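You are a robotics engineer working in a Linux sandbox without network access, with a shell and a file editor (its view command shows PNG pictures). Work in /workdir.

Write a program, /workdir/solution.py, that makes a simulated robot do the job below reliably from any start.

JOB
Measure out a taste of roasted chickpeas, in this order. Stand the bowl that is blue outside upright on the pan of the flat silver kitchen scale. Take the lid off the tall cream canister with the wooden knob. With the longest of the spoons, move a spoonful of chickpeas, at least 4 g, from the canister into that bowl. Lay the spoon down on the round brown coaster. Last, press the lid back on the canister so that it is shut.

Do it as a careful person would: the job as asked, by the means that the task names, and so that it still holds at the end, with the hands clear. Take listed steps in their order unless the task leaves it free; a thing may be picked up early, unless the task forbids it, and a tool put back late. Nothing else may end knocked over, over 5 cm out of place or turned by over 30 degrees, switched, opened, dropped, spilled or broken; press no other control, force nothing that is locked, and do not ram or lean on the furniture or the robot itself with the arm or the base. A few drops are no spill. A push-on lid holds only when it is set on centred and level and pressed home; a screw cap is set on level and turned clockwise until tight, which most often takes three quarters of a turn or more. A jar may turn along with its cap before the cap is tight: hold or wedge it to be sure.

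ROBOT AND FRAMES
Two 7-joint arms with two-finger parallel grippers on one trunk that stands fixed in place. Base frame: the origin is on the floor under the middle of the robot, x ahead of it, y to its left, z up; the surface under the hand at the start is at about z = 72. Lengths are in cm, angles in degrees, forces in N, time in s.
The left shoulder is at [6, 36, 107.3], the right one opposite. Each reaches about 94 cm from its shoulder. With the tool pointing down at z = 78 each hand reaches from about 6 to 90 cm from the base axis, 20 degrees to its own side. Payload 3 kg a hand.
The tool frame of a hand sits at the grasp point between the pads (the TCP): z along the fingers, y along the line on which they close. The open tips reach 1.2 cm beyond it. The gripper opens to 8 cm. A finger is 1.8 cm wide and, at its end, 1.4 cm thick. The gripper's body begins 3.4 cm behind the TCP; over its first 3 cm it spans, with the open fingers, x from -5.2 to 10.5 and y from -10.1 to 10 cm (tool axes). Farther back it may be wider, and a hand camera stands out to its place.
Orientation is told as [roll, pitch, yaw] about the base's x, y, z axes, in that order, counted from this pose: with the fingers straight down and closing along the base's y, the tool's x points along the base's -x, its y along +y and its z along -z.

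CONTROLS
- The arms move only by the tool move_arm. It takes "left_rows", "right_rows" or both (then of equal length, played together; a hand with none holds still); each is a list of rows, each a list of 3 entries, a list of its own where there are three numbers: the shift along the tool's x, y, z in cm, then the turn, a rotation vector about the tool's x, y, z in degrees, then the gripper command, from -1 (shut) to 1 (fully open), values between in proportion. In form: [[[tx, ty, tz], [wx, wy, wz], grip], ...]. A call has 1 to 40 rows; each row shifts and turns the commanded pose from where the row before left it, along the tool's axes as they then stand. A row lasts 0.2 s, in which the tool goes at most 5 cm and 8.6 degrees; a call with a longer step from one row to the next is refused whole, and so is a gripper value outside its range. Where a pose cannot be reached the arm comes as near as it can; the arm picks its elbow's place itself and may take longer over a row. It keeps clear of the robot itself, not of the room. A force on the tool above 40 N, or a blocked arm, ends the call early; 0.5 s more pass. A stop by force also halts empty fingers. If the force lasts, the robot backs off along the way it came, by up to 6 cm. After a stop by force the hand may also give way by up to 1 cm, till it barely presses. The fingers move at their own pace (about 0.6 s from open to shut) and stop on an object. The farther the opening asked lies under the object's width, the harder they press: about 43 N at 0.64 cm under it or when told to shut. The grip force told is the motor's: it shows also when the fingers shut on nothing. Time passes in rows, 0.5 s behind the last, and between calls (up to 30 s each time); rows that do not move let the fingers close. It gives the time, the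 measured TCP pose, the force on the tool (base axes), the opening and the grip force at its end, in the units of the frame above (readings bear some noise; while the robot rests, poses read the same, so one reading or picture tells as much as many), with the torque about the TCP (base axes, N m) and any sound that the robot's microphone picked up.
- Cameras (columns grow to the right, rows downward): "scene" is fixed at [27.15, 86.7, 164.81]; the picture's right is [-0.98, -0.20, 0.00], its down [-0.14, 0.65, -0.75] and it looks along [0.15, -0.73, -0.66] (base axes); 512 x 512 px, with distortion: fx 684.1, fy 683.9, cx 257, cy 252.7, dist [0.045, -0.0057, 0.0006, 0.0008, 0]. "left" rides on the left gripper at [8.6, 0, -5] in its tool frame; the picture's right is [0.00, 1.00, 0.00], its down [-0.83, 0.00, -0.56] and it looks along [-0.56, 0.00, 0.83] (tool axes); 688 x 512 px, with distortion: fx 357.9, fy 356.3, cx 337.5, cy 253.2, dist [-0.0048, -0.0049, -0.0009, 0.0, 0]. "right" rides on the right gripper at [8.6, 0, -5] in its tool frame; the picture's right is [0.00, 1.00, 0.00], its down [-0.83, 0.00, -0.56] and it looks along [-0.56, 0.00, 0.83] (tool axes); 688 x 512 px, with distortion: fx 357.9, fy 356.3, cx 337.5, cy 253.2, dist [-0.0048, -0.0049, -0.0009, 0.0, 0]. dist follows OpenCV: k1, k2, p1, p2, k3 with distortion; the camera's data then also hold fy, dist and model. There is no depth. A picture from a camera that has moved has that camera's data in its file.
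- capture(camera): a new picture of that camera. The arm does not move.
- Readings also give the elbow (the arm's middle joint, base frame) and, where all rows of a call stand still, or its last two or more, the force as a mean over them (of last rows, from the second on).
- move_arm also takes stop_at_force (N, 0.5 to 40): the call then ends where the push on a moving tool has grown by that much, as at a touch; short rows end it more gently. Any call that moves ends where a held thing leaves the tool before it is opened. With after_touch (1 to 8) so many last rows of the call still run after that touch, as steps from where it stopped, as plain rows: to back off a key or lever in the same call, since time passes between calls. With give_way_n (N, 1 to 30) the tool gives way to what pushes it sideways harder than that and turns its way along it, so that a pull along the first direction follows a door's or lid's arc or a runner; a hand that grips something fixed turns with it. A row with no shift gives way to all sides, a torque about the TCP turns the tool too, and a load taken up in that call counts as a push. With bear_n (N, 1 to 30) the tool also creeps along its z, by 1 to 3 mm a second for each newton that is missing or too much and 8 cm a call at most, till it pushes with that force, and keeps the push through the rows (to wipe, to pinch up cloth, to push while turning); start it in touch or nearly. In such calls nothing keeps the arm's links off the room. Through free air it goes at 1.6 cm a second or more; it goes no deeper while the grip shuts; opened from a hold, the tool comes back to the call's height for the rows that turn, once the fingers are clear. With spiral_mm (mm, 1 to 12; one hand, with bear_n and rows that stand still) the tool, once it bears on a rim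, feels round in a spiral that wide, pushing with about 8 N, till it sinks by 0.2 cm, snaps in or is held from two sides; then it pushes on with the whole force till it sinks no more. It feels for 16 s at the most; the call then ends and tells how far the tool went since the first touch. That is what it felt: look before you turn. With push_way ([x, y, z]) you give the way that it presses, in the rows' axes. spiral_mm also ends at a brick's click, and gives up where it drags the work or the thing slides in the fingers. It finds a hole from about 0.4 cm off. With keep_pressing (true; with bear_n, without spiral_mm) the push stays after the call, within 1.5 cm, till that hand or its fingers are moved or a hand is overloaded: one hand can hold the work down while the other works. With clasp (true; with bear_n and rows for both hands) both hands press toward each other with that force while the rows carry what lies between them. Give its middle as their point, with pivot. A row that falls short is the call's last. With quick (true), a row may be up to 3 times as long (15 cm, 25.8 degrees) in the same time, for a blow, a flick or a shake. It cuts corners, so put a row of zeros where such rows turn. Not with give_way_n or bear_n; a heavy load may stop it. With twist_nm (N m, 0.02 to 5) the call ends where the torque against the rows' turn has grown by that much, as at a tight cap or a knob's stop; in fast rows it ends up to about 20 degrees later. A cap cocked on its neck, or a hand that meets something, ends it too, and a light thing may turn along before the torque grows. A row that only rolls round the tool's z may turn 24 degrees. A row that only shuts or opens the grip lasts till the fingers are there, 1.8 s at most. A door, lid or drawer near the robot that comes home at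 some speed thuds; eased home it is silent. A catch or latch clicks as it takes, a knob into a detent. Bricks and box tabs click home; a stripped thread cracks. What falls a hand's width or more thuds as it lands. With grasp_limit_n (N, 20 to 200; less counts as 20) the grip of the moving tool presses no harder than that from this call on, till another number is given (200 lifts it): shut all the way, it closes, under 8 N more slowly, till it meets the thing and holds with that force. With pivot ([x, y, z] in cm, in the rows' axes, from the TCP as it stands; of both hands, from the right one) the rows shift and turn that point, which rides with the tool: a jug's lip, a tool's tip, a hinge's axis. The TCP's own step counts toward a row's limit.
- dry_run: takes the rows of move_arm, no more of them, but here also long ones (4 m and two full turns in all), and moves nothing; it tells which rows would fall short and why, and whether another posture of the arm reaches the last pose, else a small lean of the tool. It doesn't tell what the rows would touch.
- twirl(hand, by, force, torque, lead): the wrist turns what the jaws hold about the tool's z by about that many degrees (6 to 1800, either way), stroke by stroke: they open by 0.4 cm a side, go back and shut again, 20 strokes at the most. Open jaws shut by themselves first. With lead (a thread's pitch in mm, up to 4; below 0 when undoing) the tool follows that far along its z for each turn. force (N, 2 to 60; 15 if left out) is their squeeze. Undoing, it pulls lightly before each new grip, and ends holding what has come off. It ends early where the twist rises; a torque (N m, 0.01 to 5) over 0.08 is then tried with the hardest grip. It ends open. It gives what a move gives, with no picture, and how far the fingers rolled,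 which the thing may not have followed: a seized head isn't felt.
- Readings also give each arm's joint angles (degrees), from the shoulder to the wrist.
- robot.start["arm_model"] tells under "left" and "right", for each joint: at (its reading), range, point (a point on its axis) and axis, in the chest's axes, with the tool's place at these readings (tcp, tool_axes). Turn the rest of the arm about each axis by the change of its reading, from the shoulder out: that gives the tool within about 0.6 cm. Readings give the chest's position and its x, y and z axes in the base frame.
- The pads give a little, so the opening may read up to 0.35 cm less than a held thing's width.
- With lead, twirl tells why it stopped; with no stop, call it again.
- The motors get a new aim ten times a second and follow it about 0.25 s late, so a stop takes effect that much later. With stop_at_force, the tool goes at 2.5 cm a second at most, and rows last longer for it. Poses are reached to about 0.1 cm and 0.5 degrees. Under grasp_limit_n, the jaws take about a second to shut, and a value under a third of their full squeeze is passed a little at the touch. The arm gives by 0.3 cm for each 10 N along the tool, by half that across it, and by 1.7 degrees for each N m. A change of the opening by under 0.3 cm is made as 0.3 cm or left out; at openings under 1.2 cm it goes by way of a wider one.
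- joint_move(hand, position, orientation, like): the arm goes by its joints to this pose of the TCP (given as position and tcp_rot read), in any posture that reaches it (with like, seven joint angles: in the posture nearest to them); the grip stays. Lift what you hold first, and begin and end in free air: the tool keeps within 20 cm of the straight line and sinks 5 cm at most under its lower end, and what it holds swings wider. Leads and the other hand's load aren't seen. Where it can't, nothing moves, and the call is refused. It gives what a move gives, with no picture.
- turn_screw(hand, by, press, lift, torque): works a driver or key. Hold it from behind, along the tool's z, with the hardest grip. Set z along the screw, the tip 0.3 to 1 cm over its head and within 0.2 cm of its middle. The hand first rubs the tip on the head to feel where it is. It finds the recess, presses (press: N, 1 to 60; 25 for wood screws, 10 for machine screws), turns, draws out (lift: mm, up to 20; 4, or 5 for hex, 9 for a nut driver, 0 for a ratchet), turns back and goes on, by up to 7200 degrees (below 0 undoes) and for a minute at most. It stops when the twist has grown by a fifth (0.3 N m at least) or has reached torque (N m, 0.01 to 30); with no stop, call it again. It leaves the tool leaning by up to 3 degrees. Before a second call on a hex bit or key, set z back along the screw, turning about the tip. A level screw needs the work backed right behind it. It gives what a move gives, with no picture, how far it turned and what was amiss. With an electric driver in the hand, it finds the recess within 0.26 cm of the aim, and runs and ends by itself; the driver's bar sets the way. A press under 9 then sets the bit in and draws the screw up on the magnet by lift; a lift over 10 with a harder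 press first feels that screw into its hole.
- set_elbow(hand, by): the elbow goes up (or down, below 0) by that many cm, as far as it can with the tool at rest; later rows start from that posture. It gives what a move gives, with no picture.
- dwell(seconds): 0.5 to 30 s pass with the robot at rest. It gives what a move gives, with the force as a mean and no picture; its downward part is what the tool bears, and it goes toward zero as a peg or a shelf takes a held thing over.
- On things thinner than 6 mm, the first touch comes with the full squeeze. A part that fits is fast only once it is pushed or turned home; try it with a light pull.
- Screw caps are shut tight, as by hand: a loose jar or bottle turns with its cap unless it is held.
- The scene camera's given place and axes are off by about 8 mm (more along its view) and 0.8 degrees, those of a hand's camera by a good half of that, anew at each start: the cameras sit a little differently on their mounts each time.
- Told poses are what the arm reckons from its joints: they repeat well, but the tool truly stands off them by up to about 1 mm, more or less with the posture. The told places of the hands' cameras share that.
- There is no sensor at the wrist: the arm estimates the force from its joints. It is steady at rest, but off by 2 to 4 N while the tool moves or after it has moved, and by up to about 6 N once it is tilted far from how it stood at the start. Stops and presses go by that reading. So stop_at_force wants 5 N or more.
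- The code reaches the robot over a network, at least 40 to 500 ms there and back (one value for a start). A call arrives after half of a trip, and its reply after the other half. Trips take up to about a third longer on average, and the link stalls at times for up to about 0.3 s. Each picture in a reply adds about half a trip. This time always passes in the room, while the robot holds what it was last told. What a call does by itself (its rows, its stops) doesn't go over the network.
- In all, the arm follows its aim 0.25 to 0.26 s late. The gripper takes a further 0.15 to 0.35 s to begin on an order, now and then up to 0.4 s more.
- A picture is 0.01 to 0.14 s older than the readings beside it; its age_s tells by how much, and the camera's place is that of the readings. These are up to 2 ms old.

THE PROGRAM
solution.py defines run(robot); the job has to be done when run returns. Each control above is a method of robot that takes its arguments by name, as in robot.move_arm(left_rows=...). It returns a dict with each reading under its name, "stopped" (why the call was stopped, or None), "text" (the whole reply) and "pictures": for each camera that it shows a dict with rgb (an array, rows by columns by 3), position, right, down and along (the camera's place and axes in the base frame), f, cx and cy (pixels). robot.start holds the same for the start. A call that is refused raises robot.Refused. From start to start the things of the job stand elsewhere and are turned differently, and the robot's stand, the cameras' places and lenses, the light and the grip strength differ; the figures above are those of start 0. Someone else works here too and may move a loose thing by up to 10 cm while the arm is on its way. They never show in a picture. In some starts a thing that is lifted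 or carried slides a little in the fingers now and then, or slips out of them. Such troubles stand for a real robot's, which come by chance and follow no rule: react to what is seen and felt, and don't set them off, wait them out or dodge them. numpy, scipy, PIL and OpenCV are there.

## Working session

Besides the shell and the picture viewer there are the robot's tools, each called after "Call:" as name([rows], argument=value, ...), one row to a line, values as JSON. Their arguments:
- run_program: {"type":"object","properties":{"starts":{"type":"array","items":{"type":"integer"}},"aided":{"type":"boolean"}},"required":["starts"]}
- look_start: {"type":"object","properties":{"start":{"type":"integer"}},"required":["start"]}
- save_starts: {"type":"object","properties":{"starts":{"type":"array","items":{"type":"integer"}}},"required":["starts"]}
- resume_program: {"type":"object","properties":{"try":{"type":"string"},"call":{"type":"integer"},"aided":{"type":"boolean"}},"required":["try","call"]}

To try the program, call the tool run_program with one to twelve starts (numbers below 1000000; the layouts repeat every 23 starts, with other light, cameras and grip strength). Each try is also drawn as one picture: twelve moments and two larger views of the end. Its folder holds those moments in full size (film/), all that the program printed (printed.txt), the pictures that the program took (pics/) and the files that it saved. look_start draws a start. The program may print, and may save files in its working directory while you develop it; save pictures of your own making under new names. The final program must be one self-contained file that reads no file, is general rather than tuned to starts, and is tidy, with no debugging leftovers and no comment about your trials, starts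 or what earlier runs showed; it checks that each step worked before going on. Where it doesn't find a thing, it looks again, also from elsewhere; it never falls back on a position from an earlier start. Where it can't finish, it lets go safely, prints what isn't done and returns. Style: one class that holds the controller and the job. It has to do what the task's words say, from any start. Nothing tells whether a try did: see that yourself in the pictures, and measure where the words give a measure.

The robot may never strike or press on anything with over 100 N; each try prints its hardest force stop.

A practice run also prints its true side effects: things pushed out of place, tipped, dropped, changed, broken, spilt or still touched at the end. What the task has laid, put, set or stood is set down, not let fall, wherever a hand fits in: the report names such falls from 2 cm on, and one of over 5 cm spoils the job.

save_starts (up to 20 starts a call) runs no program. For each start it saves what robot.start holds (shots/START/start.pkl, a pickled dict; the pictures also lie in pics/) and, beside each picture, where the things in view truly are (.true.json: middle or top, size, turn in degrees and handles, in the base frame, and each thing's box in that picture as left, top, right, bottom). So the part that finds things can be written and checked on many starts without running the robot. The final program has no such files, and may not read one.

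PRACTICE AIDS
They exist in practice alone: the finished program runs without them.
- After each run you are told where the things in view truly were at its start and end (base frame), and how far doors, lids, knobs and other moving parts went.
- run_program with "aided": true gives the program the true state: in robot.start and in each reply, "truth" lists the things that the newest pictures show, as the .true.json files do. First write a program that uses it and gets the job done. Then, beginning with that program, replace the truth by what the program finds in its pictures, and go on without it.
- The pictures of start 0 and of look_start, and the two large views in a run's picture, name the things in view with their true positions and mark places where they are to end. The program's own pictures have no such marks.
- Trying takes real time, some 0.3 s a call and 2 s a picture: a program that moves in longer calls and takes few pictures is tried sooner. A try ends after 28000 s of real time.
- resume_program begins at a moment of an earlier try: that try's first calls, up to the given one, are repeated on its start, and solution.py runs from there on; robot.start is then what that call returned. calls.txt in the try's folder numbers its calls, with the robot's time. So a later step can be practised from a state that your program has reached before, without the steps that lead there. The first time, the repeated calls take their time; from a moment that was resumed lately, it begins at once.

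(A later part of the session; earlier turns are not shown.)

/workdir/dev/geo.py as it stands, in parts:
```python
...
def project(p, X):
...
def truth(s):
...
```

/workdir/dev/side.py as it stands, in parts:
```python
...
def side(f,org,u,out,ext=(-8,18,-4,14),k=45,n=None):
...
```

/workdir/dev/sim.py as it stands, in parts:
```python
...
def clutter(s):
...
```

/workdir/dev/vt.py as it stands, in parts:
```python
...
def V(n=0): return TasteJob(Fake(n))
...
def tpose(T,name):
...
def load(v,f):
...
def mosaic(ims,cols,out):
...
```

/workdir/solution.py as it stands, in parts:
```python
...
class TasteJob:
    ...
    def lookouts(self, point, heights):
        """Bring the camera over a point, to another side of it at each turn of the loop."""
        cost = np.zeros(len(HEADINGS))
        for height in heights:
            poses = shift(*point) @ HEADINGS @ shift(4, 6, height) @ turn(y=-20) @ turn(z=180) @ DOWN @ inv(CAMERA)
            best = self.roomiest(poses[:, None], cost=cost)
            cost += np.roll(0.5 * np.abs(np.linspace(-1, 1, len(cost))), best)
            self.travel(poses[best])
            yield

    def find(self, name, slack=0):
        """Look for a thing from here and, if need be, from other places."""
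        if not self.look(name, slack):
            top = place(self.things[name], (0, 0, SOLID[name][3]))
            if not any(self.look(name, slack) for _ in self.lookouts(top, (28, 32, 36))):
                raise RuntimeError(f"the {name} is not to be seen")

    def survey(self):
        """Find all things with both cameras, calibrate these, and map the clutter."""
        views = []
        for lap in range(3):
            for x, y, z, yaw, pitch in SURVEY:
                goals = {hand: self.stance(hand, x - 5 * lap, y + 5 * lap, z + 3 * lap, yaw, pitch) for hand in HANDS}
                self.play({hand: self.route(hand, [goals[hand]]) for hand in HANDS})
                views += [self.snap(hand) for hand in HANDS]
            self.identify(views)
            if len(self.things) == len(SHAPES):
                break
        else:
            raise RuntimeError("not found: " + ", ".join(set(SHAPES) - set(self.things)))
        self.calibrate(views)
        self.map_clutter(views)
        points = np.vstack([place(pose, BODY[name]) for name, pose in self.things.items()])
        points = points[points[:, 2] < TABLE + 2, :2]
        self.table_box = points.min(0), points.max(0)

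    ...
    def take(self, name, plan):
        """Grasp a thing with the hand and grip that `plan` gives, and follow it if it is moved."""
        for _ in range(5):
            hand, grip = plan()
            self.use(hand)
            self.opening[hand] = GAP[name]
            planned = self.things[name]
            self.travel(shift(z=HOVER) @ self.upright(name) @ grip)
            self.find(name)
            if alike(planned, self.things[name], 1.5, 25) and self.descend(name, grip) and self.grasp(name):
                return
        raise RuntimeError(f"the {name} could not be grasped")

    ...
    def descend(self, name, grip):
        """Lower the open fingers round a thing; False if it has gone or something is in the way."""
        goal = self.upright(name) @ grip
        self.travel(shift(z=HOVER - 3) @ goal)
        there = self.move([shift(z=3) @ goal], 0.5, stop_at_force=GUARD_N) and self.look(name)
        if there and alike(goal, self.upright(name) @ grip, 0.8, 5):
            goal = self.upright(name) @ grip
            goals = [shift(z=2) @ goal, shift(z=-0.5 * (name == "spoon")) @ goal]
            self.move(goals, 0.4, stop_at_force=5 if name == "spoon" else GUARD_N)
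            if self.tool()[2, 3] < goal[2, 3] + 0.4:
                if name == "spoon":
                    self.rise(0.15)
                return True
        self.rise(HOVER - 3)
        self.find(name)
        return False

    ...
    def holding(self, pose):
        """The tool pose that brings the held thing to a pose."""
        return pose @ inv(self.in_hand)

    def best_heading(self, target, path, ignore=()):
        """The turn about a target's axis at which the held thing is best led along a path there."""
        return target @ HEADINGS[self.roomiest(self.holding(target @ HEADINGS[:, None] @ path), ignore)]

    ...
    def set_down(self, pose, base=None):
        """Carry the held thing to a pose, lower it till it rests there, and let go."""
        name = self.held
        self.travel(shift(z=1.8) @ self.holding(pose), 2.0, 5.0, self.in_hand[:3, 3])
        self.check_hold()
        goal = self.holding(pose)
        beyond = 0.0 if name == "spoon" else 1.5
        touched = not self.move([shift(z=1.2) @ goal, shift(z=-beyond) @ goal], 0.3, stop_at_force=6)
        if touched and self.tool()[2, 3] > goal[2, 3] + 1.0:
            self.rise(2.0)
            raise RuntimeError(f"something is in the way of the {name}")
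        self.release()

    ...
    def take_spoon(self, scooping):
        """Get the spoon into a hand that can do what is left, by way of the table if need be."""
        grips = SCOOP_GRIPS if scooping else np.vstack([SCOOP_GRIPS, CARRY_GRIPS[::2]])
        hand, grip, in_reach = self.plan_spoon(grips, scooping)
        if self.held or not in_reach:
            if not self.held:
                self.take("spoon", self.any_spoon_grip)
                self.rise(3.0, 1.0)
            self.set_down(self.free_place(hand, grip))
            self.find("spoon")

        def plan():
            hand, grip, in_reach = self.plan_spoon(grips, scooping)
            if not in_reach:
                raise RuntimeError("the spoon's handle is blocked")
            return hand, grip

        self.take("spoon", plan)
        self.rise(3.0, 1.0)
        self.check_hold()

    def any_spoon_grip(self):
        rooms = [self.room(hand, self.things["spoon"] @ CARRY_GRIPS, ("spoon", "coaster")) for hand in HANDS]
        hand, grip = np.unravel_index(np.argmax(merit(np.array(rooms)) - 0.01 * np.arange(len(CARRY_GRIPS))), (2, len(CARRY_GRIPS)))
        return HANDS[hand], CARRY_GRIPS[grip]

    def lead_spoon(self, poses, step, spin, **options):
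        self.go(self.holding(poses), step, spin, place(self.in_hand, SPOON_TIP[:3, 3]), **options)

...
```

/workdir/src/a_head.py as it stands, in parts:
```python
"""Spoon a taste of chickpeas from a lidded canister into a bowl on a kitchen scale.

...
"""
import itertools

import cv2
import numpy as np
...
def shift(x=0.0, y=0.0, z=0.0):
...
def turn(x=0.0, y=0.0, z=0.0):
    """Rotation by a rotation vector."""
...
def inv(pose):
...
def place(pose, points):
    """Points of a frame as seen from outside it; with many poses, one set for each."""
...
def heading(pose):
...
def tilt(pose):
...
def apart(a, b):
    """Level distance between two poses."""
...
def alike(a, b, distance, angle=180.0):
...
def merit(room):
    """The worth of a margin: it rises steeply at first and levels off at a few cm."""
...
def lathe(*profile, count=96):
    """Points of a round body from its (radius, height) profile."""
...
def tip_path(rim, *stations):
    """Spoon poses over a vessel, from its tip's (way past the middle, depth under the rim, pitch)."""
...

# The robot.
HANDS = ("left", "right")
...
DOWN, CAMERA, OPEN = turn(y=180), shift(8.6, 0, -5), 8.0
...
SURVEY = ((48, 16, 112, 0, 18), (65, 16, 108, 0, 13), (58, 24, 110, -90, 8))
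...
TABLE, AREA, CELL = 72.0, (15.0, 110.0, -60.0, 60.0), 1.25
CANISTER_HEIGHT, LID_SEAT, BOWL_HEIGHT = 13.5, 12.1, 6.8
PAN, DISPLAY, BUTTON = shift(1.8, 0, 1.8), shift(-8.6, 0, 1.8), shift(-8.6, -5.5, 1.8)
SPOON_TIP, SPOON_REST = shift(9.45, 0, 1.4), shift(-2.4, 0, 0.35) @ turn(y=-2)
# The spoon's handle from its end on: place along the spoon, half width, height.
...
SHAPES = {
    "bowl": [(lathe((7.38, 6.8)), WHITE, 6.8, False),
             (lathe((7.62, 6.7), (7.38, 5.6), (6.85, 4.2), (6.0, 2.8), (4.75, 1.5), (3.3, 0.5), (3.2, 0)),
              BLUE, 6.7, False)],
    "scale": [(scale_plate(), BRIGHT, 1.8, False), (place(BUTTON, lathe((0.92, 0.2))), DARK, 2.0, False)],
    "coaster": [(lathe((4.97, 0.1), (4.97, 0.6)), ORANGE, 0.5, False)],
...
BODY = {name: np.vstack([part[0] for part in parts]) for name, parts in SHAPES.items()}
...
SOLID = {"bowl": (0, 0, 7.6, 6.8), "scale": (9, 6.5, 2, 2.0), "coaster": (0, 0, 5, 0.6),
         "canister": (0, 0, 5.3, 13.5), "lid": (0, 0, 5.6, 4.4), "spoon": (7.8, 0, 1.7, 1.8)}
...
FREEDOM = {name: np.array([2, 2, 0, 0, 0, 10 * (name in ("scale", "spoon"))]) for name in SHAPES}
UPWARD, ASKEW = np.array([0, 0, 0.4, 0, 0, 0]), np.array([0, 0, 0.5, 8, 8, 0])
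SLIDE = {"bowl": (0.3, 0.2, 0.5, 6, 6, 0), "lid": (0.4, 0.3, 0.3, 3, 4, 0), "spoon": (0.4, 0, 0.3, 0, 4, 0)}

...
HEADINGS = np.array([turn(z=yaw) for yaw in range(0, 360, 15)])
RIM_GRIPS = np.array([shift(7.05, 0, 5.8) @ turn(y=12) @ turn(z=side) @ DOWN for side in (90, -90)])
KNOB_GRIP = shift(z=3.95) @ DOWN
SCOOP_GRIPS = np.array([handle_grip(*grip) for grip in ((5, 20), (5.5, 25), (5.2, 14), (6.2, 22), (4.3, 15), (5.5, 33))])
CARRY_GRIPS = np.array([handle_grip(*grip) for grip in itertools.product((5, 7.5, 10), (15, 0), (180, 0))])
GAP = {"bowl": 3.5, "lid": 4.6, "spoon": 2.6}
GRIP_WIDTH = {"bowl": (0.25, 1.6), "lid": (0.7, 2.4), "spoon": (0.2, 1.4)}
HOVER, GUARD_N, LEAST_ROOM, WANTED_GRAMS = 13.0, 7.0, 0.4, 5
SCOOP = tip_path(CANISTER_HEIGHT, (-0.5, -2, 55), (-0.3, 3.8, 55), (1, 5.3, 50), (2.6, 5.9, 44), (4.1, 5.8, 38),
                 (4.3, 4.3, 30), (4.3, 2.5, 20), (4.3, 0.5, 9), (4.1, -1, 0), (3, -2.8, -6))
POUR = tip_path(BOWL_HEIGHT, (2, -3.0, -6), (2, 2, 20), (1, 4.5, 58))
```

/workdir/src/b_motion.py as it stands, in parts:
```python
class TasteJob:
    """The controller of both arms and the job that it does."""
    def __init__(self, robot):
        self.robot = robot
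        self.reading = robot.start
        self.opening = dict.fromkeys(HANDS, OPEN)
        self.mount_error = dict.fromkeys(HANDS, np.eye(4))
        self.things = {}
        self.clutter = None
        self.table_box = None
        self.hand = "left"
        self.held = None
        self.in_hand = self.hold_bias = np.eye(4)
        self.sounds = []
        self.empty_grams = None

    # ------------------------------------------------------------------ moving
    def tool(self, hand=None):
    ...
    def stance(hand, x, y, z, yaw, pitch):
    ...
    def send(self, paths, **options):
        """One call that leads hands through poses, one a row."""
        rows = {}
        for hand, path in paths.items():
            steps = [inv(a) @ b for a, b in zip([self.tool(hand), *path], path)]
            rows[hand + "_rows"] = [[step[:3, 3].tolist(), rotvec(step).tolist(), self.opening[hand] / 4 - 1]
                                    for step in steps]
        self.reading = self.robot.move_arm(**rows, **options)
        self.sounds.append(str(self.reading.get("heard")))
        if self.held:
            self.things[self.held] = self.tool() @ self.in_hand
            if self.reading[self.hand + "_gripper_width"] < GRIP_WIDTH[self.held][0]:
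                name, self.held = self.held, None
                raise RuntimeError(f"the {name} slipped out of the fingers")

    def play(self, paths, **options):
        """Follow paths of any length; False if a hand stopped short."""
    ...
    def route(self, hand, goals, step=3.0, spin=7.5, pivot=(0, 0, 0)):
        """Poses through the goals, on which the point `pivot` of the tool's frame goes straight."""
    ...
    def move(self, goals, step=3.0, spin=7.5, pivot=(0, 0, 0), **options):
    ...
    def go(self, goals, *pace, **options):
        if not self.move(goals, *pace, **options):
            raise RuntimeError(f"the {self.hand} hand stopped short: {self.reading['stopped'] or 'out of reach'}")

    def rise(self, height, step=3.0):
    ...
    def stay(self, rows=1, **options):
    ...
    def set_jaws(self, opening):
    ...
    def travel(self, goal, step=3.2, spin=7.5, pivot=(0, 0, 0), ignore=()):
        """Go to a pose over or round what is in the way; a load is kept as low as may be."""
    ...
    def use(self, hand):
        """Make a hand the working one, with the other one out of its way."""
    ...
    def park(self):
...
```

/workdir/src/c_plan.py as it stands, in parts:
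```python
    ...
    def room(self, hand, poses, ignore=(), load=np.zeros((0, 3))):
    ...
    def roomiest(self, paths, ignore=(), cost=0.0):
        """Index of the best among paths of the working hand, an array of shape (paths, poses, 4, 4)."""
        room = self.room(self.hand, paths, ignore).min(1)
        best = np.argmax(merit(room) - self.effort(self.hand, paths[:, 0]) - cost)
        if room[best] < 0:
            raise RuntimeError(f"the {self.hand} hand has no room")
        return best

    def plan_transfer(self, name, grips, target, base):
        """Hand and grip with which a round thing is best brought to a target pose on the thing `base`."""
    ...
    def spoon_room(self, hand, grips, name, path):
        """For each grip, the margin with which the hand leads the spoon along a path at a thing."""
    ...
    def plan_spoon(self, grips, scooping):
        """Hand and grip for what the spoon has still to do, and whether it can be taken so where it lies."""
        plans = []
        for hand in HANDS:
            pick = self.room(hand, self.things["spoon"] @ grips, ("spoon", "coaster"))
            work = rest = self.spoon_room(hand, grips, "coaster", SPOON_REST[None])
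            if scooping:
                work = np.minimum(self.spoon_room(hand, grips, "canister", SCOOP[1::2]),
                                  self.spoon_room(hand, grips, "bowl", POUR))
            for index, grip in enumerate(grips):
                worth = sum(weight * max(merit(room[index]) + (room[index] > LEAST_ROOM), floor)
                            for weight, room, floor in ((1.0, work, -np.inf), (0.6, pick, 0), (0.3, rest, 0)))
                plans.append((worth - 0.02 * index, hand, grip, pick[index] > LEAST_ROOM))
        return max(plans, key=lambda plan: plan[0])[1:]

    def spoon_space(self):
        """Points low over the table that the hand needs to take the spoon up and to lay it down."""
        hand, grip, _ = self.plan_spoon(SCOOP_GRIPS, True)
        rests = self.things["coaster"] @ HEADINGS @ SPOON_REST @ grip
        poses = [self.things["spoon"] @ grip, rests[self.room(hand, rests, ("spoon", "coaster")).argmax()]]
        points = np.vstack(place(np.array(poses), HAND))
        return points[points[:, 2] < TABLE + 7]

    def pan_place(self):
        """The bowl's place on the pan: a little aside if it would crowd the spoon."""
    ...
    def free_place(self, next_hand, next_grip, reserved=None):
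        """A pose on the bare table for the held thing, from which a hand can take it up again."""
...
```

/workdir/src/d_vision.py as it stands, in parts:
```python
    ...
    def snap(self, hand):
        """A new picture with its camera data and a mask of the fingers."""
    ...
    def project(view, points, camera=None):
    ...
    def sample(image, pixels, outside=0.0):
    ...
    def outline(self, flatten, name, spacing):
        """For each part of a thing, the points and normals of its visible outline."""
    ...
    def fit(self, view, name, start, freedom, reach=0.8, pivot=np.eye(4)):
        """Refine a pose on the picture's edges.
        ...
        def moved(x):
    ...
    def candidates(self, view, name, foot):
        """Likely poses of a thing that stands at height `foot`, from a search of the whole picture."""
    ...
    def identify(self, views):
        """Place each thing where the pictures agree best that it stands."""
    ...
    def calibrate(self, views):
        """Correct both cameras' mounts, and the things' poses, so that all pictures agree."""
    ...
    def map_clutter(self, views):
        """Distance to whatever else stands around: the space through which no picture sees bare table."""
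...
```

```bash
cd /workdir/dev; cat > t11.py <<'E'
from vt import *
ims=[]
for run,g,ps in (('009_start2',29,(30,31,34,35,38)),('009_start5',22,(23,24,27,28,31))):
    run='/workdir/runs/'+run
    v=V(); view,T=load(v,f'{run}/p{g}.pkl'); P0=inv(v.tool())@tpose(T,'spoon')
    for p in ps:
        view,T=load(v,f'{run}/p{p}.pkl')
        im=view['picture']['rgb'][...,::-1].copy(); im=(255*(im/255)**0.7).astype(np.uint8)
        pose=v.tool()@P0
        for pts,_ in v.outline(lambda p:v.project(view,place(pose,p)),'spoon',9.0):
            for u in v.project(view,place(pose,pts)): cv2.circle(im,tuple(np.round(u).astype(int)),1,(0,255,0),-1)
        ims.append(im[:,200:470])
mosaic(ims,5,'m0.png')
E
python3 t11.py
```

```text
(no output)
```

View /workdir/dev/m0.png

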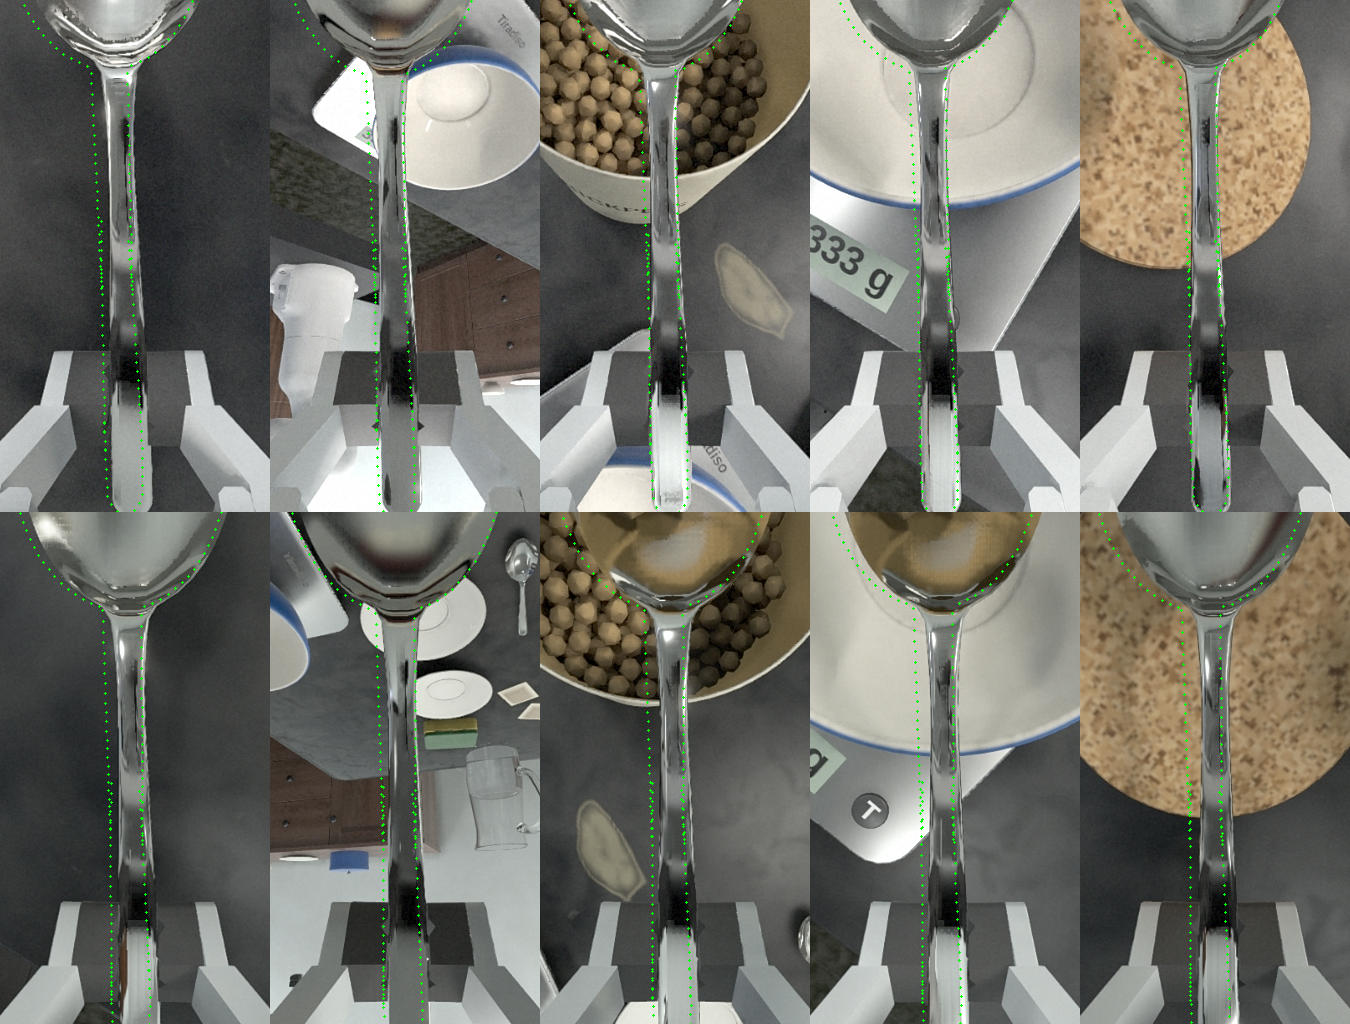

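```bash
cd /workdir; sed -i 's/"spoon": (0.4, 0, 0.3, 0, 4, 0)}/"spoon": (0.3, 0.2, 0.1, 0, 2, 1.5)}/' src/a_head.py; cd dev; python3 t10.py | grep spoon
```

```text
2 grasp 29 spoon 1.00/184 s0=1.00 [0.09 0.02 0.06] [-0.  -5.9 -0.2] mv=1.49 [-0.3  -0.13  0.  ] 0 1
2 hold 30 spoon 0.98/180 s0=0.97 [ 0.04 -0.01  0.03] [-0.  -1.5 -0. ] mv=0.37 [-0.34 -0.15 -0.01] 0 1
2 hold 31 spoon 0.93/171 s0=0.66 [ 0.05 -0.07 -0.03] [ 0.   0.9 -0.1] mv=0.28 [ 0.29  0.13 -0.14] 49 49
2 hold 34 spoon 0.86/166 s0=0.66 [ 0.33 -0.14  0.13] [ 0.  -2.2  0.1] mv=0.65 [0.28 0.29 0.17] 16 15
2 hold 35 spoon 0.95/176 s0=0.62 [ 0.1  -0.16  0.15] [-0.  -2.3  0.2] mv=0.69 [ 0.41 -0.01  0.18] 16 16
2 hold 38 spoon 0.89/163 s0=0.67 [ 0.41 -0.14  0.15] [ 0.  -2.7  0.3] mv=0.80 [0.33 0.   0.08] 19 18
5 grasp 22 spoon 0.98/184 s0=0.97 [-0.05  0.01  0.16] [ 0.  -1.9 -0. ] mv=0.63 [ 0.16 -0.1   0.  ] 0 1
5 hold 23 spoon 0.99/185 s0=0.99 [-0.05 -0.    0.03] [-0.   0.7 -0. ] mv=0.13 [ 0.24 -0.11 -0.02] 0 1
5 hold 24 spoon 0.96/181 s0=0.89 [ 0.01 -0.07  0.05] [ 0.  -0.1  0. ] mv=0.10 [ 0.16  0.03 -0.09] 56 56
5 hold 27 spoon 0.93/172 s0=0.96 [-0.08  0.02  0.1 ] [-0.   0.6  0.1] mv=0.17 [0.12 0.06 0.03] 9 8
5 hold 28 spoon 0.90/168 s0=0.87 [-0.05 -0.03  0.01] [0.  0.4 0.6] mv=0.13 [ 0.18 -0.07 -0.02] 3 2
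5 hold 31 spoon 0.83/170 s0=0.75 [ 0.49 -0.    0.21] [-0.  -5.9  0.8] mv=1.52 [ 0.08 -0.06  0.04] 3 3
```

```bash
cd /workdir; cat > src/e_job.py <<'E'

    def fill_depth(self, view):
        """How far under the canister's rim its plain wall gives way to chickpeas."""
        canister, depths = self.things["canister"], np.arange(2.0, 9.0, 0.1)
        wall = np.array([lathe((5.1, CANISTER_HEIGHT - depth)) for depth in depths])
        eye = place(inv(canister), view["camera"][:3, 3])
        mouth = eye + (wall - eye) * (eye[2] - CANISTER_HEIGHT) / (eye[2] - wall[..., 2:])
        seen = np.hypot(mouth[..., 0], mouth[..., 1]) < 4.4
        red = view["log"][..., 0]
        grain = np.abs(cv2.GaussianBlur(red, (0, 0), 1.0) - cv2.GaussianBlur(red, (0, 0), 2.0))
        rough = (self.sample(grain, self.project(view, place(canister, wall))) * seen).sum(1) / (seen.sum(1) + 1e-6)
        return depths[np.argmax(rough > (rough.min() + np.percentile(rough, 75)) / 2)]

    def read_display(self, view):
        return np.nan

    def look(self, name, askew=False):
        """Update a thing's pose from a new picture; gives the picture, or None if the thing isn't seen."""
        view, known = self.snap(self.hand), self.things[name]
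        freedom = FREEDOM[name] + (ASKEW if askew else UPWARD)
        finds = [(known, *self.fit(view, name, known, freedom))]
        if finds[0][2] < 0.7:
            for foot in {round(known[2, 3], 1), TABLE, TABLE + askew * PAN[2, 3]}:
                finds += [(guess, *self.fit(view, name, guess, freedom))
                          for _, guess in self.candidates(view, name, foot) if apart(guess, known) < 25]
        guess, pose, support, edges = max(finds, key=lambda find: find[2] * min(len(find[3]), 100))
        if support < (0.45 if guess is known else 0.6) or len(edges) < 36:
            return None
        if not askew:
            pose[2, 3] = guess[2, 3]
        elif tilt(pose) < 6:
            foot = min(FOOT_LEVELS, key=lambda level: abs(level - pose[2, 3]))
            pose = shift(*pose[:2, 3], foot if abs(foot - pose[2, 3]) < 0.7 else pose[2, 3]) @ turn(z=heading(pose))
        if name == "lid" and self.lid_is_on() and pose[2, 3] == TABLE + LID_SEAT:
            self.things["canister"] = shift(*pose[:2, 3], TABLE)
        self.things[name] = pose
        return view

    def lookouts(self, point, heights):
        """Bring the camera over a point, to another side of it at each turn of the loop."""
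        cost = np.zeros(len(HEADINGS))
        for height in heights:
            poses = shift(*point) @ HEADINGS @ shift(4, 6, height) @ turn(y=-20) @ turn(z=180) @ DOWN @ inv(CAMERA)
            best = self.roomiest(poses[:, None], cost=cost)
            cost += np.roll(0.5 * np.abs(np.linspace(-1, 1, len(cost))), best)
            self.travel(poses[best], *self.pace())
            yield

    def inspect(self, name, heights=(28, 32, 36), askew=False):
        """Look at a thing from above, from one side after another till it is seen; gives the picture."""
        for _ in self.lookouts(place(self.things[name], (0, 0, SOLID[name][3])), heights):
            view = self.look(name, askew)
            if view:
                return view
        raise RuntimeError(f"the {name} is not to be seen")

    def find(self, name, askew=False):
        """Look for a thing from here and, if need be, from other places."""
        return self.look(name, askew) or self.inspect(name, askew=askew)

    def weigh(self):
        """The grams that the scale shows, or NaN if its display can't be read from any side."""
        for _ in self.lookouts(place(self.things["scale"] @ DISPLAY, (-4, 0, 0)), (26, 24, 28)):
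            view = self.look("scale")
            grams = self.read_display(view) if view else np.nan
            if view:
                return grams
        return np.nan

    def survey(self):
        """Find all things with both cameras, calibrate these, and map the clutter."""
        views, self.things = [], {}
        for lap in range(3):
            for x, y, z, yaw, pitch in SURVEY:
                goals = {hand: self.stance(hand, x - 5 * lap, y + 5 * lap, z + 3 * lap, yaw, pitch) for hand in HANDS}
                self.play({hand: self.route(hand, [goals[hand]]) for hand in HANDS})
                views += [self.snap(hand) for hand in HANDS]
            self.identify(views)
            if len(self.things) == len(SHAPES):
                break
        else:
            raise RuntimeError("not found: " + ", ".join(set(SHAPES) - set(self.things)))
        self.calibrate(views)
        self.map_clutter(views)
        points = np.vstack([place(pose, BODY[name]) for name, pose in self.things.items()])
        points = points[points[:, 2] < TABLE + 2, :2]
        self.table_box = points.min(0), points.max(0)

    # ------------------------------------------------------------------ handling

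    def take(self, name, plan):
        """Grasp a thing with the hand and grip that `plan` gives, and follow it if it is moved."""
        for _ in range(4):
            hand, grip = plan()
            self.use(hand)
            self.opening[hand] = GAP[name]
            planned = self.things[name]
            self.travel(shift(z=HOVER) @ self.upright(name) @ grip)
            self.find(name)
            if alike(planned, self.things[name], 1.5, 25) and self.descend(name, grip) and self.grasp(name):
                return
        raise RuntimeError(f"the {name} could not be grasped")

    def upright(self, name):
        return shift(*self.things[name][:3, 3]) @ turn(z=heading(self.things[name]))

    def descend(self, name, grip):
        """Lower the open fingers round a thing; False if it has gone or something is in the way."""
        goal = self.upright(name) @ grip
        self.travel(shift(z=HOVER - 3) @ goal)
        there = self.move([shift(z=3) @ goal], 0.5, stop_at_force=GUARD_N) and self.look(name)
        if there and alike(goal, self.upright(name) @ grip, 0.8, 5):
            goal = self.upright(name) @ grip
            goals = [shift(z=2) @ goal, shift(z=-0.5 * (name == "spoon")) @ goal]
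            self.move(goals, 0.4, stop_at_force=5 if name == "spoon" else GUARD_N)
            if self.tool()[2, 3] < goal[2, 3] + 0.4:
                if name == "spoon":
                    self.rise(0.15)
                return True
        self.rise(HOVER - 3)
        self.find(name)
        return False

    def grasp(self, name):
        """Shut the fingers and note how the thing lies in them; False if they don't have it."""
        self.set_jaws(0.0)
        narrowest, widest = GRIP_WIDTH[name]
        if narrowest < self.reading[self.hand + "_gripper_width"] < widest:
            view, known = self.snap(self.hand), self.things[name]
            pose, support, _ = self.fit(view, name, known, FREEDOM[name] + UPWARD)
            if support > 0.4:
                pose[2, 3] = known[2, 3]
                self.held, self.in_hand = name, inv(self.tool()) @ pose
                self.hold_bias = inv(self.fit(view, name, pose, SLIDE[name], 0.6, inv(self.in_hand))[0]) @ pose
                return True
        self.set_jaws(GAP[name])
        self.rise(HOVER)
        self.find(name)
        return False

    def check_hold(self):
        """See whether the held thing has slid in the fingers, and allow for that."""
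        view, name, pivot = self.snap(self.hand), self.held, inv(self.in_hand)
        expected = self.things[name] @ inv(self.hold_bias)
        _, unmoved, _ = self.fit(view, name, expected, 0.01 * np.array(SLIDE[name]), 0.2, pivot)
        pose, support, _ = self.fit(view, name, expected, SLIDE[name], 0.8, pivot)
        if support > max(0.55, unmoved + 0.12):
            self.things[name] = pose @ self.hold_bias
            self.in_hand = inv(self.tool()) @ self.things[name]

    def holding(self, pose):
        """The tool pose that brings the held thing to a pose."""
        return pose @ inv(self.in_hand)

    def pace(self):
        """Step, turn and pivot for carrying what is held."""
        if self.laden:
            return 1.0, 3.0, place(self.in_hand, (6.4, 0, 1.4))
        return (2.2, 5.5, self.in_hand[:3, 3]) if self.held else ()

    def carry(self, pose, ignore=()):
        self.travel(self.holding(pose), *self.pace(), ignore=ignore)

    def best_heading(self, target, path=np.eye(4)[None], ignore=()):
        """The turn about a target's axis at which the held thing is best led along a path there."""
        return target @ HEADINGS[self.roomiest(self.holding(target @ HEADINGS[:, None] @ path), ignore)]

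    def hover(self, base, aim, height, ignore=()):
        """Carry the held thing over the pose that `aim` gives on the thing `base`, and follow that if it is moved."""
        for _ in range(4):
            planned, pose = self.things[base], aim()
            self.carry(shift(z=height) @ pose, ignore)
            self.check_hold()
            if self.look(base) and alike(planned, self.things[base], 1.0, 10):
                return self.things[base] @ inv(planned) @ pose
            self.inspect(base)
            if alike(planned, self.things[base], 1.0, 10):
                pose = self.things[base] @ inv(planned) @ pose
                self.carry(shift(z=height) @ pose, ignore)
                return pose
        raise RuntimeError(f"the {base} does not stay in its place")

    def release(self):
        name, self.held = self.held, None
        self.set_jaws(GAP[name])
        self.go([shift(z=3) @ self.tool(), shift(z=HOVER) @ self.tool()], 1.5)

    def set_down(self, pose):
        """Lower the held thing from just above a pose till it rests there, and let go."""
        name, goal = self.held, self.holding(pose)
        beyond = 0.0 if name == "spoon" else 1.5
        touched = not self.move([shift(z=1.3) @ goal, shift(z=-beyond) @ goal], 0.3, stop_at_force=6)
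        if touched and self.tool()[2, 3] > goal[2, 3] + 1.2:
            raise RuntimeError(f"something is in the way of the {name}")
        self.release()
        self.find(name, askew=True)

    def put_aside(self, next_hand, next_grip, reserved=None):
        pose = self.free_place(next_hand, next_grip, reserved)
        self.carry(shift(z=1.8) @ pose)
        self.check_hold()
        self.set_down(pose)

    # ------------------------------------------------------------------ the job

    def bowl_is_on_pan(self):
        return alike(self.things["bowl"], self.things["scale"] @ PAN, 2.6) and tilt(self.things["bowl"]) < 6

    def lid_is_on(self):
        return self.held != "lid" and alike(self.things["lid"], shift(z=LID_SEAT) @ self.things["canister"], 0.8)

    def stand_bowl(self):
        if not self.held and not self.bowl_is_on_pan():
            self.take("bowl", lambda: self.plan_transfer("bowl", RIM_GRIPS, self.pan_place(), "scale"))
            self.rise(3.4, 1.0)
            self.check_hold()
        if self.held:
            self.set_down(self.hover("scale", lambda: self.best_heading(self.pan_place(), ignore=("scale",)), 1.8))
        self.empty_grams = self.weigh()
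        if not self.bowl_is_on_pan():
            raise RuntimeError("the bowl does not stand upright in the middle of the pan")

    def take_lid(self):
        seat = shift(z=LID_SEAT) @ self.things["canister"]
        self.take("lid", lambda: self.plan_transfer("lid", [KNOB_GRIP], seat, "canister"))
        self.rise(2.5, 0.4)
        self.check_hold()

    def open_canister(self):
        if not self.held and self.things["lid"][2, 3] > TABLE + 5:
            self.take_lid()
            if self.last_sound != "pop" and not self.look("canister"):
                self.set_down(shift(z=-2.5) @ self.things["lid"])
                raise RuntimeError("the lid did not come off")
        if self.held:
            self.put_aside(self.hand, inv(self.in_hand), self.spoon_space())
        self.fill = self.fill_depth(self.inspect("canister", (21, 26, 31)))

    def take_spoon(self, scooping):
        """Get the spoon into a hand that can do what is left, by way of the table if need be."""
        grips = SCOOP_GRIPS if scooping else np.vstack([SCOOP_GRIPS, CARRY_GRIPS[::2]])
        hand, grip, in_reach = self.plan_spoon(grips, scooping)
        if not self.held and not in_reach:
            self.take("spoon", self.any_spoon_grip)
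            self.rise(3.0, 1.0)
        if self.held:
            self.put_aside(hand, grip)

        def plan():
            hand, grip, in_reach = self.plan_spoon(grips, scooping)
            if not in_reach:
                raise RuntimeError("the spoon's handle is blocked")
            return hand, grip

        self.take("spoon", plan)
        self.rise(3.0, 1.0)
        self.check_hold()

    def lead_spoon(self, poses, step, spin, **options):
        return self.move(self.holding(poses), step, spin, place(self.in_hand, SPOON_TIP[:3, 3]), **options)

    def scoop(self):
        path = scoop_path(self.fill + DIG + 0.4 * self.spoonfuls)
        level = self.hover("canister", lambda: self.best_heading(self.things["canister"], path) @ path[-1], 0.5)
        path = level @ inv(path[-1]) @ path
        self.laden = False
        entered = self.lead_spoon(path[:1], 1.0, 7.0) and self.lead_spoon(path[1:2], 0.5, 3.0, stop_at_force=GUARD_N)
        if entered:
            self.lead_spoon(path[2:5], 0.4, 3.0, stop_at_force=10)
        if not entered or not self.lead_spoon(path[5:], 0.4, 3.0, stop_at_force=10):
            self.rise(self.fill + DIG + 3, 1.0)
            raise RuntimeError("the spoon met something in the canister")
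        self.laden = True

    def pour(self):
        level = self.hover("bowl", lambda: self.best_heading(self.things["bowl"], POUR) @ POUR[0], 0.0)
        poured = self.lead_spoon(level @ inv(POUR[0]) @ POUR, 0.6, 4.0, stop_at_force=GUARD_N)
        self.stay(3)
        self.rise(6.0)
        self.laden = False
        if not poured:
            raise RuntimeError("the spoon met something in the bowl")

    def serve(self):
        if not self.held:
            self.take_spoon(True)
        self.scoop()
        self.pour()
        self.spoonfuls += 1
        self.grams = self.weigh() - self.empty_grams
        if self.grams < WANTED_GRAMS:
            raise RuntimeError(f"only {self.grams:.0f} g are in the bowl")
        if np.isnan(self.grams) and self.spoonfuls < 2:
            raise RuntimeError("the scale can't be read, so one spoonful may be too little")

    def spoon_is_on_coaster(self):
        points = place(inv(self.things["coaster"]) @ self.things["spoon"], [(0, 0, 0), (6.4, 0, 0)])
        return not self.held and np.linalg.norm(points, axis=1).max() < 4.7

    def rest_spoon(self):
        rest = SPOON_REST[None]
        if not self.spoon_is_on_coaster():
            if not self.held or self.spoon_room(self.hand, inv(self.in_hand)[None], "coaster", rest) < LEAST_ROOM:
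                self.take_spoon(False)
            self.set_down(self.hover(
                "coaster", lambda: self.best_heading(self.things["coaster"], rest, ("coaster",)) @ SPOON_REST, 3.0))
        self.find("coaster")
        if not self.spoon_is_on_coaster():
            raise RuntimeError("the spoon does not lie on the coaster")

    def shut_canister(self):
        if not self.held:
            self.take_lid()
        seat = self.hover("canister", lambda: self.best_heading(shift(z=LID_SEAT) @ self.things["canister"],
                                                                ignore=("canister",)), 4.5)
        self.last_sound = None
        self.move([shift(z=3) @ self.holding(seat), shift(z=-0.6) @ self.holding(seat)], 0.25, stop_at_force=8)
        if self.things["lid"][2, 3] > seat[2, 3] + 0.6:
            self.stay(5, bear_n=12, spiral_mm=7)
        self.stay(8, bear_n=20 if self.last_sound == "snap" else 30)
        self.release()
        self.find("lid", askew=True)
        if self.last_sound != "snap" or not self.lid_is_on():
            raise RuntimeError("the lid has not snapped shut")

    def withdraw(self):
        """Set down what is still held and take the hand away."""
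        if self.held:
            self.put_aside(self.hand, inv(self.in_hand))
        if self.clutter is not None:
            self.park()

    def recover(self):
        """Get the hand clear after a mishap, and see where a thing that slipped out has come to lie."""
        if self.held:
            self.rise(2.0, 1.0)
        elif self.tool()[2, 3] < TABLE + 22:
            self.set_jaws(max(self.opening[self.hand], GAP["spoon"]))
            self.rise(8.0, 1.5)
        if self.lost:
            self.things[self.lost] = shift(z=TABLE - self.things[self.lost][2, 3]) @ self.upright(self.lost)
            self.find(self.lost, askew=True)
            self.lost = None

    def attempt(self, step):
        """Do a step, and again after a mishap; False if it fails each time."""
        for count in range(5):
            try:
                if count:
                    self.recover()
                step()
                return True
            except (RuntimeError, self.robot.Refused) as trouble:
                print(f"Trouble: {trouble}.")
        return False

    def run(self):
        steps = [(self.survey, "find the things"), (self.stand_bowl, "stand the bowl on the scale"),
                 (self.open_canister, "take the lid off"), (self.serve, "spoon the chickpeas into the bowl"),
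                 (self.rest_spoon, "lay the spoon on the coaster"), (self.shut_canister, "press the lid on"),
                 (self.withdraw, "take the hand away")]
        while steps and self.attempt(steps[0][0]):
            steps.pop(0)
        if steps:
            self.attempt(self.withdraw)
            print("Not done: " + ", ".join(words for _, words in steps[:-1] or steps) + ".")
        elif np.isnan(self.grams):
            print("Done, but the weight of the chickpeas could not be read.")
        else:
            print(f"Done, with {self.grams:.0f} g of chickpeas in the bowl.")


def run(robot):
    TasteJob(robot).run()
E
python3 - <<'E'
def sub(p,*pairs):
    s=open(p).read()
    for a,b in pairs:
        assert a in s,a
        s=s.replace(a,b)
    open(p,'w').write(s)
s=open('src/a_head.py').read()
a=s.index('SCOOP = tip_path'); b=s.index('POUR =')
sub('src/a_head.py',(s[a:b],''),
 ('HOVER, GUARD_N, LEAST_ROOM, WANTED_GRAMS = 13.0, 7.0, 0.4, 5','HOVER, GUARD_N, LEAST_ROOM, DIG, WANTED_GRAMS = 13.0, 7.0, 0.4, 2.3, 5'),
 ('shift(-2.4, 0, 0.35)','shift(-2.7, 0, 0.35)'),
 ('SPOON_TIP, SPOON_REST =','FOOT_LEVELS = (TABLE, TABLE + PAN[2, 3], TABLE + LID_SEAT)\nSPOON_TIP, SPOON_REST ='),
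 ('# The robot.','''def scoop_path(depth):
    """Down into the canister, across it and up along its far wall, with the handle clear of the near rim."""
    depth = min(depth, 7.8)
    dig = [(-0.3, depth - 2.5), (1, depth - 0.6), (2.6, depth), (4.1, depth - 0.1),
           *((4.3, share * depth) for share in (0.75, 0.45, 0.1))]
    return tip_path(CANISTER_HEIGHT, (-0.5, -2, 52), *((x, z, np.degrees(np.arctan(z / (x + 5.1))) + 6.5) for x, z in dig),
                    (4.1, -1, 0), (3, -2.8, -6))


# The robot.'''))
sub('src/b_motion.py',
 ('''        self.held = None
        self.in_hand''','''        self.held = self.lost = self.last_sound = None
        self.in_hand'''),
 ('''        self.sounds = []
        self.empty_grams = None
''','''        self.laden = False
        self.fill = 5.0
        self.spoonfuls = 0
        self.empty_grams = self.grams = np.nan
'''),
 ('''        self.sounds.append(str(self.reading.get("heard")))
''','''        for sound in re.findall("snap|pop", str(self.reading.get("heard"))):
            self.last_sound = sound
'''),
 ('''                name, self.held = self.held, None
                raise RuntimeError(f"the {name} slipped''','''                self.lost, self.held, self.laden = self.held, None, False
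                raise RuntimeError(f"the {self.lost} slipped'''),
 ('''        if not self.move(goals, *pace, **options):
''','''        arrived = self.move(goals, *pace, **options)
        if not arrived and not self.reading["stopped"] and alike(self.tool(), goals[-1], 3.0, 5.0):
            arrived = self.move(goals[-1:], *pace, **options)
        if not arrived:
'''))
sub('src/a_head.py',('import itertools\n','import itertools\nimport re\n'))
sub('src/c_plan.py',('"canister", SCOOP[1::2])','"canister", scoop_path(self.fill + DIG)[1:])'),
 ('room = self.room(self.hand, paths, ignore).min(1)','room = self.room(self.hand, paths, ignore).min(1)'),
 ('    def spoon_space(self):','''    def any_spoon_grip(self):
        """Hand and grip with which the spoon is most easily taken up, just to move it."""
        rooms = np.array([self.room(hand, self.things["spoon"] @ CARRY_GRIPS, ("spoon", "coaster")) for hand in HANDS])
        hand, grip = np.unravel_index(np.argmax(merit(rooms) - 0.01 * np.arange(len(CARRY_GRIPS))), rooms.shape)
        return HANDS[hand], CARRY_GRIPS[grip]

    def spoon_space(self):'''))
E
cat dev/sim.py
```

```text
# kinematic mock: plans every layout with true poses, reports margins
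from vt import *
K=pickle.load(open('clutter.pkl','rb'))
SC={s:tuple(np.round(tpose(truth(s),'scale')[:2,3])) for s in range(23)}
def clutter(s):
    o=min(K,key=lambda o:np.abs(np.subtract(SC[o],SC[s])).sum()); d=np.round(np.subtract(SC[s],SC[o])/CELL).astype(int)
    return ndimage.shift(K[o],(*d,0),order=0,mode='nearest')
class Mock(TasteJob):
    def __init__(s,n):
        super().__init__(Fake(n)); T=truth(n); s.things={k:tpose(T,k) for k in NAMES}; s.clutter=clutter(n); s.out=[]; s.rows=0; s.reading=dict(s.reading)
        s.tools={h:s.stance(h,*SURVEY[-1]) for h in HANDS}; s.worst=9
        p=np.vstack([place(q,BODY[k]) for k,q in s.things.items()]); p=p[p[:,2]<74,:2]; s.table_box=p.min(0),p.max(0)
    def tool(s,hand=None): return s.tools[hand or s.hand]
    def send(s,paths,**o):
        for h,p in paths.items():
            for a,b in zip([s.tools[h],*p],p):
                d=inv(a)@b; assert np.linalg.norm(d[:3,3])<5 and np.linalg.norm(rotvec(d))<8.6,(d[:3,3],rotvec(d))
            s.worst=min(s.worst,s.arm_room(h,np.array(p)).min()); s.tools[h]=p[-1]; s.rows+=len(p)+4
            if s.held in('bowl',): s.high=max(getattr(s,'high',0),max((q@s.in_hand)[2,3] for q in p)-72)
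        if s.held: s.things[s.held]=s.tool()@s.in_hand
        s.sounds.append('snap')
    def look(s,*a,**k): return True
    def survey(s): pass
    def check_hold(s): pass
    def fill_depth(s,*a): return 4.0
    def weigh(s):
        for _ in s.lookouts(place(s.things['scale']@DISPLAY,(-4,0,0)),(26,)): s.g=getattr(s,'g',300)+9; return s.g
    def grasp(s,name):
        s.held=name; s.in_hand=inv(s.tool())@s.things[name]; g=inv(s.in_hand)
        s.out.append(f"{s.hand[0]}:{name}{s.room(s.hand,s.tool()[None],('coaster',))[0]:.1f}"+(f"(s{g[0,3]+9.45:.1f} b{180-tilt(g):.0f})" if name=='spoon' else '')); return True
    def best_heading(s,t,path,ignore=()):
        r=super().best_heading(t,path,ignore); x=f"h{heading(r):.0f}/{s.room(s.hand,s.holding(r@path),ignore).min():.1f}"
        if s.out[-1]!=x: s.out.append(x)
        return r
    def free_place(s,*a):
        r=super().free_place(*a); s.out.append(f"put({r[0,3]:.0f},{r[1,3]:.0f})c{s.clearance(place(r,BODY[s.held])).min():.1f}"); s.spot=r; return r
    def set_down(s,pose,*a):
        n=s.held; super().set_down(pose,*a); s.things[n]=pose
if __name__=='__main__':
  for n in map(int,sys.argv[1:]) if sys.argv[1:] else range(23):
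    m=Mock(n); t0=time.time()
    try: m.run()
    except RuntimeError as e: m.out.append('FAIL '+str(e))
    print(n,' '.join(m.out),f'| {m.rows/5:.0f}s cpu{time.time()-t0:.0f} arm{m.worst:.1f} hi{m.high:.1f}')
```

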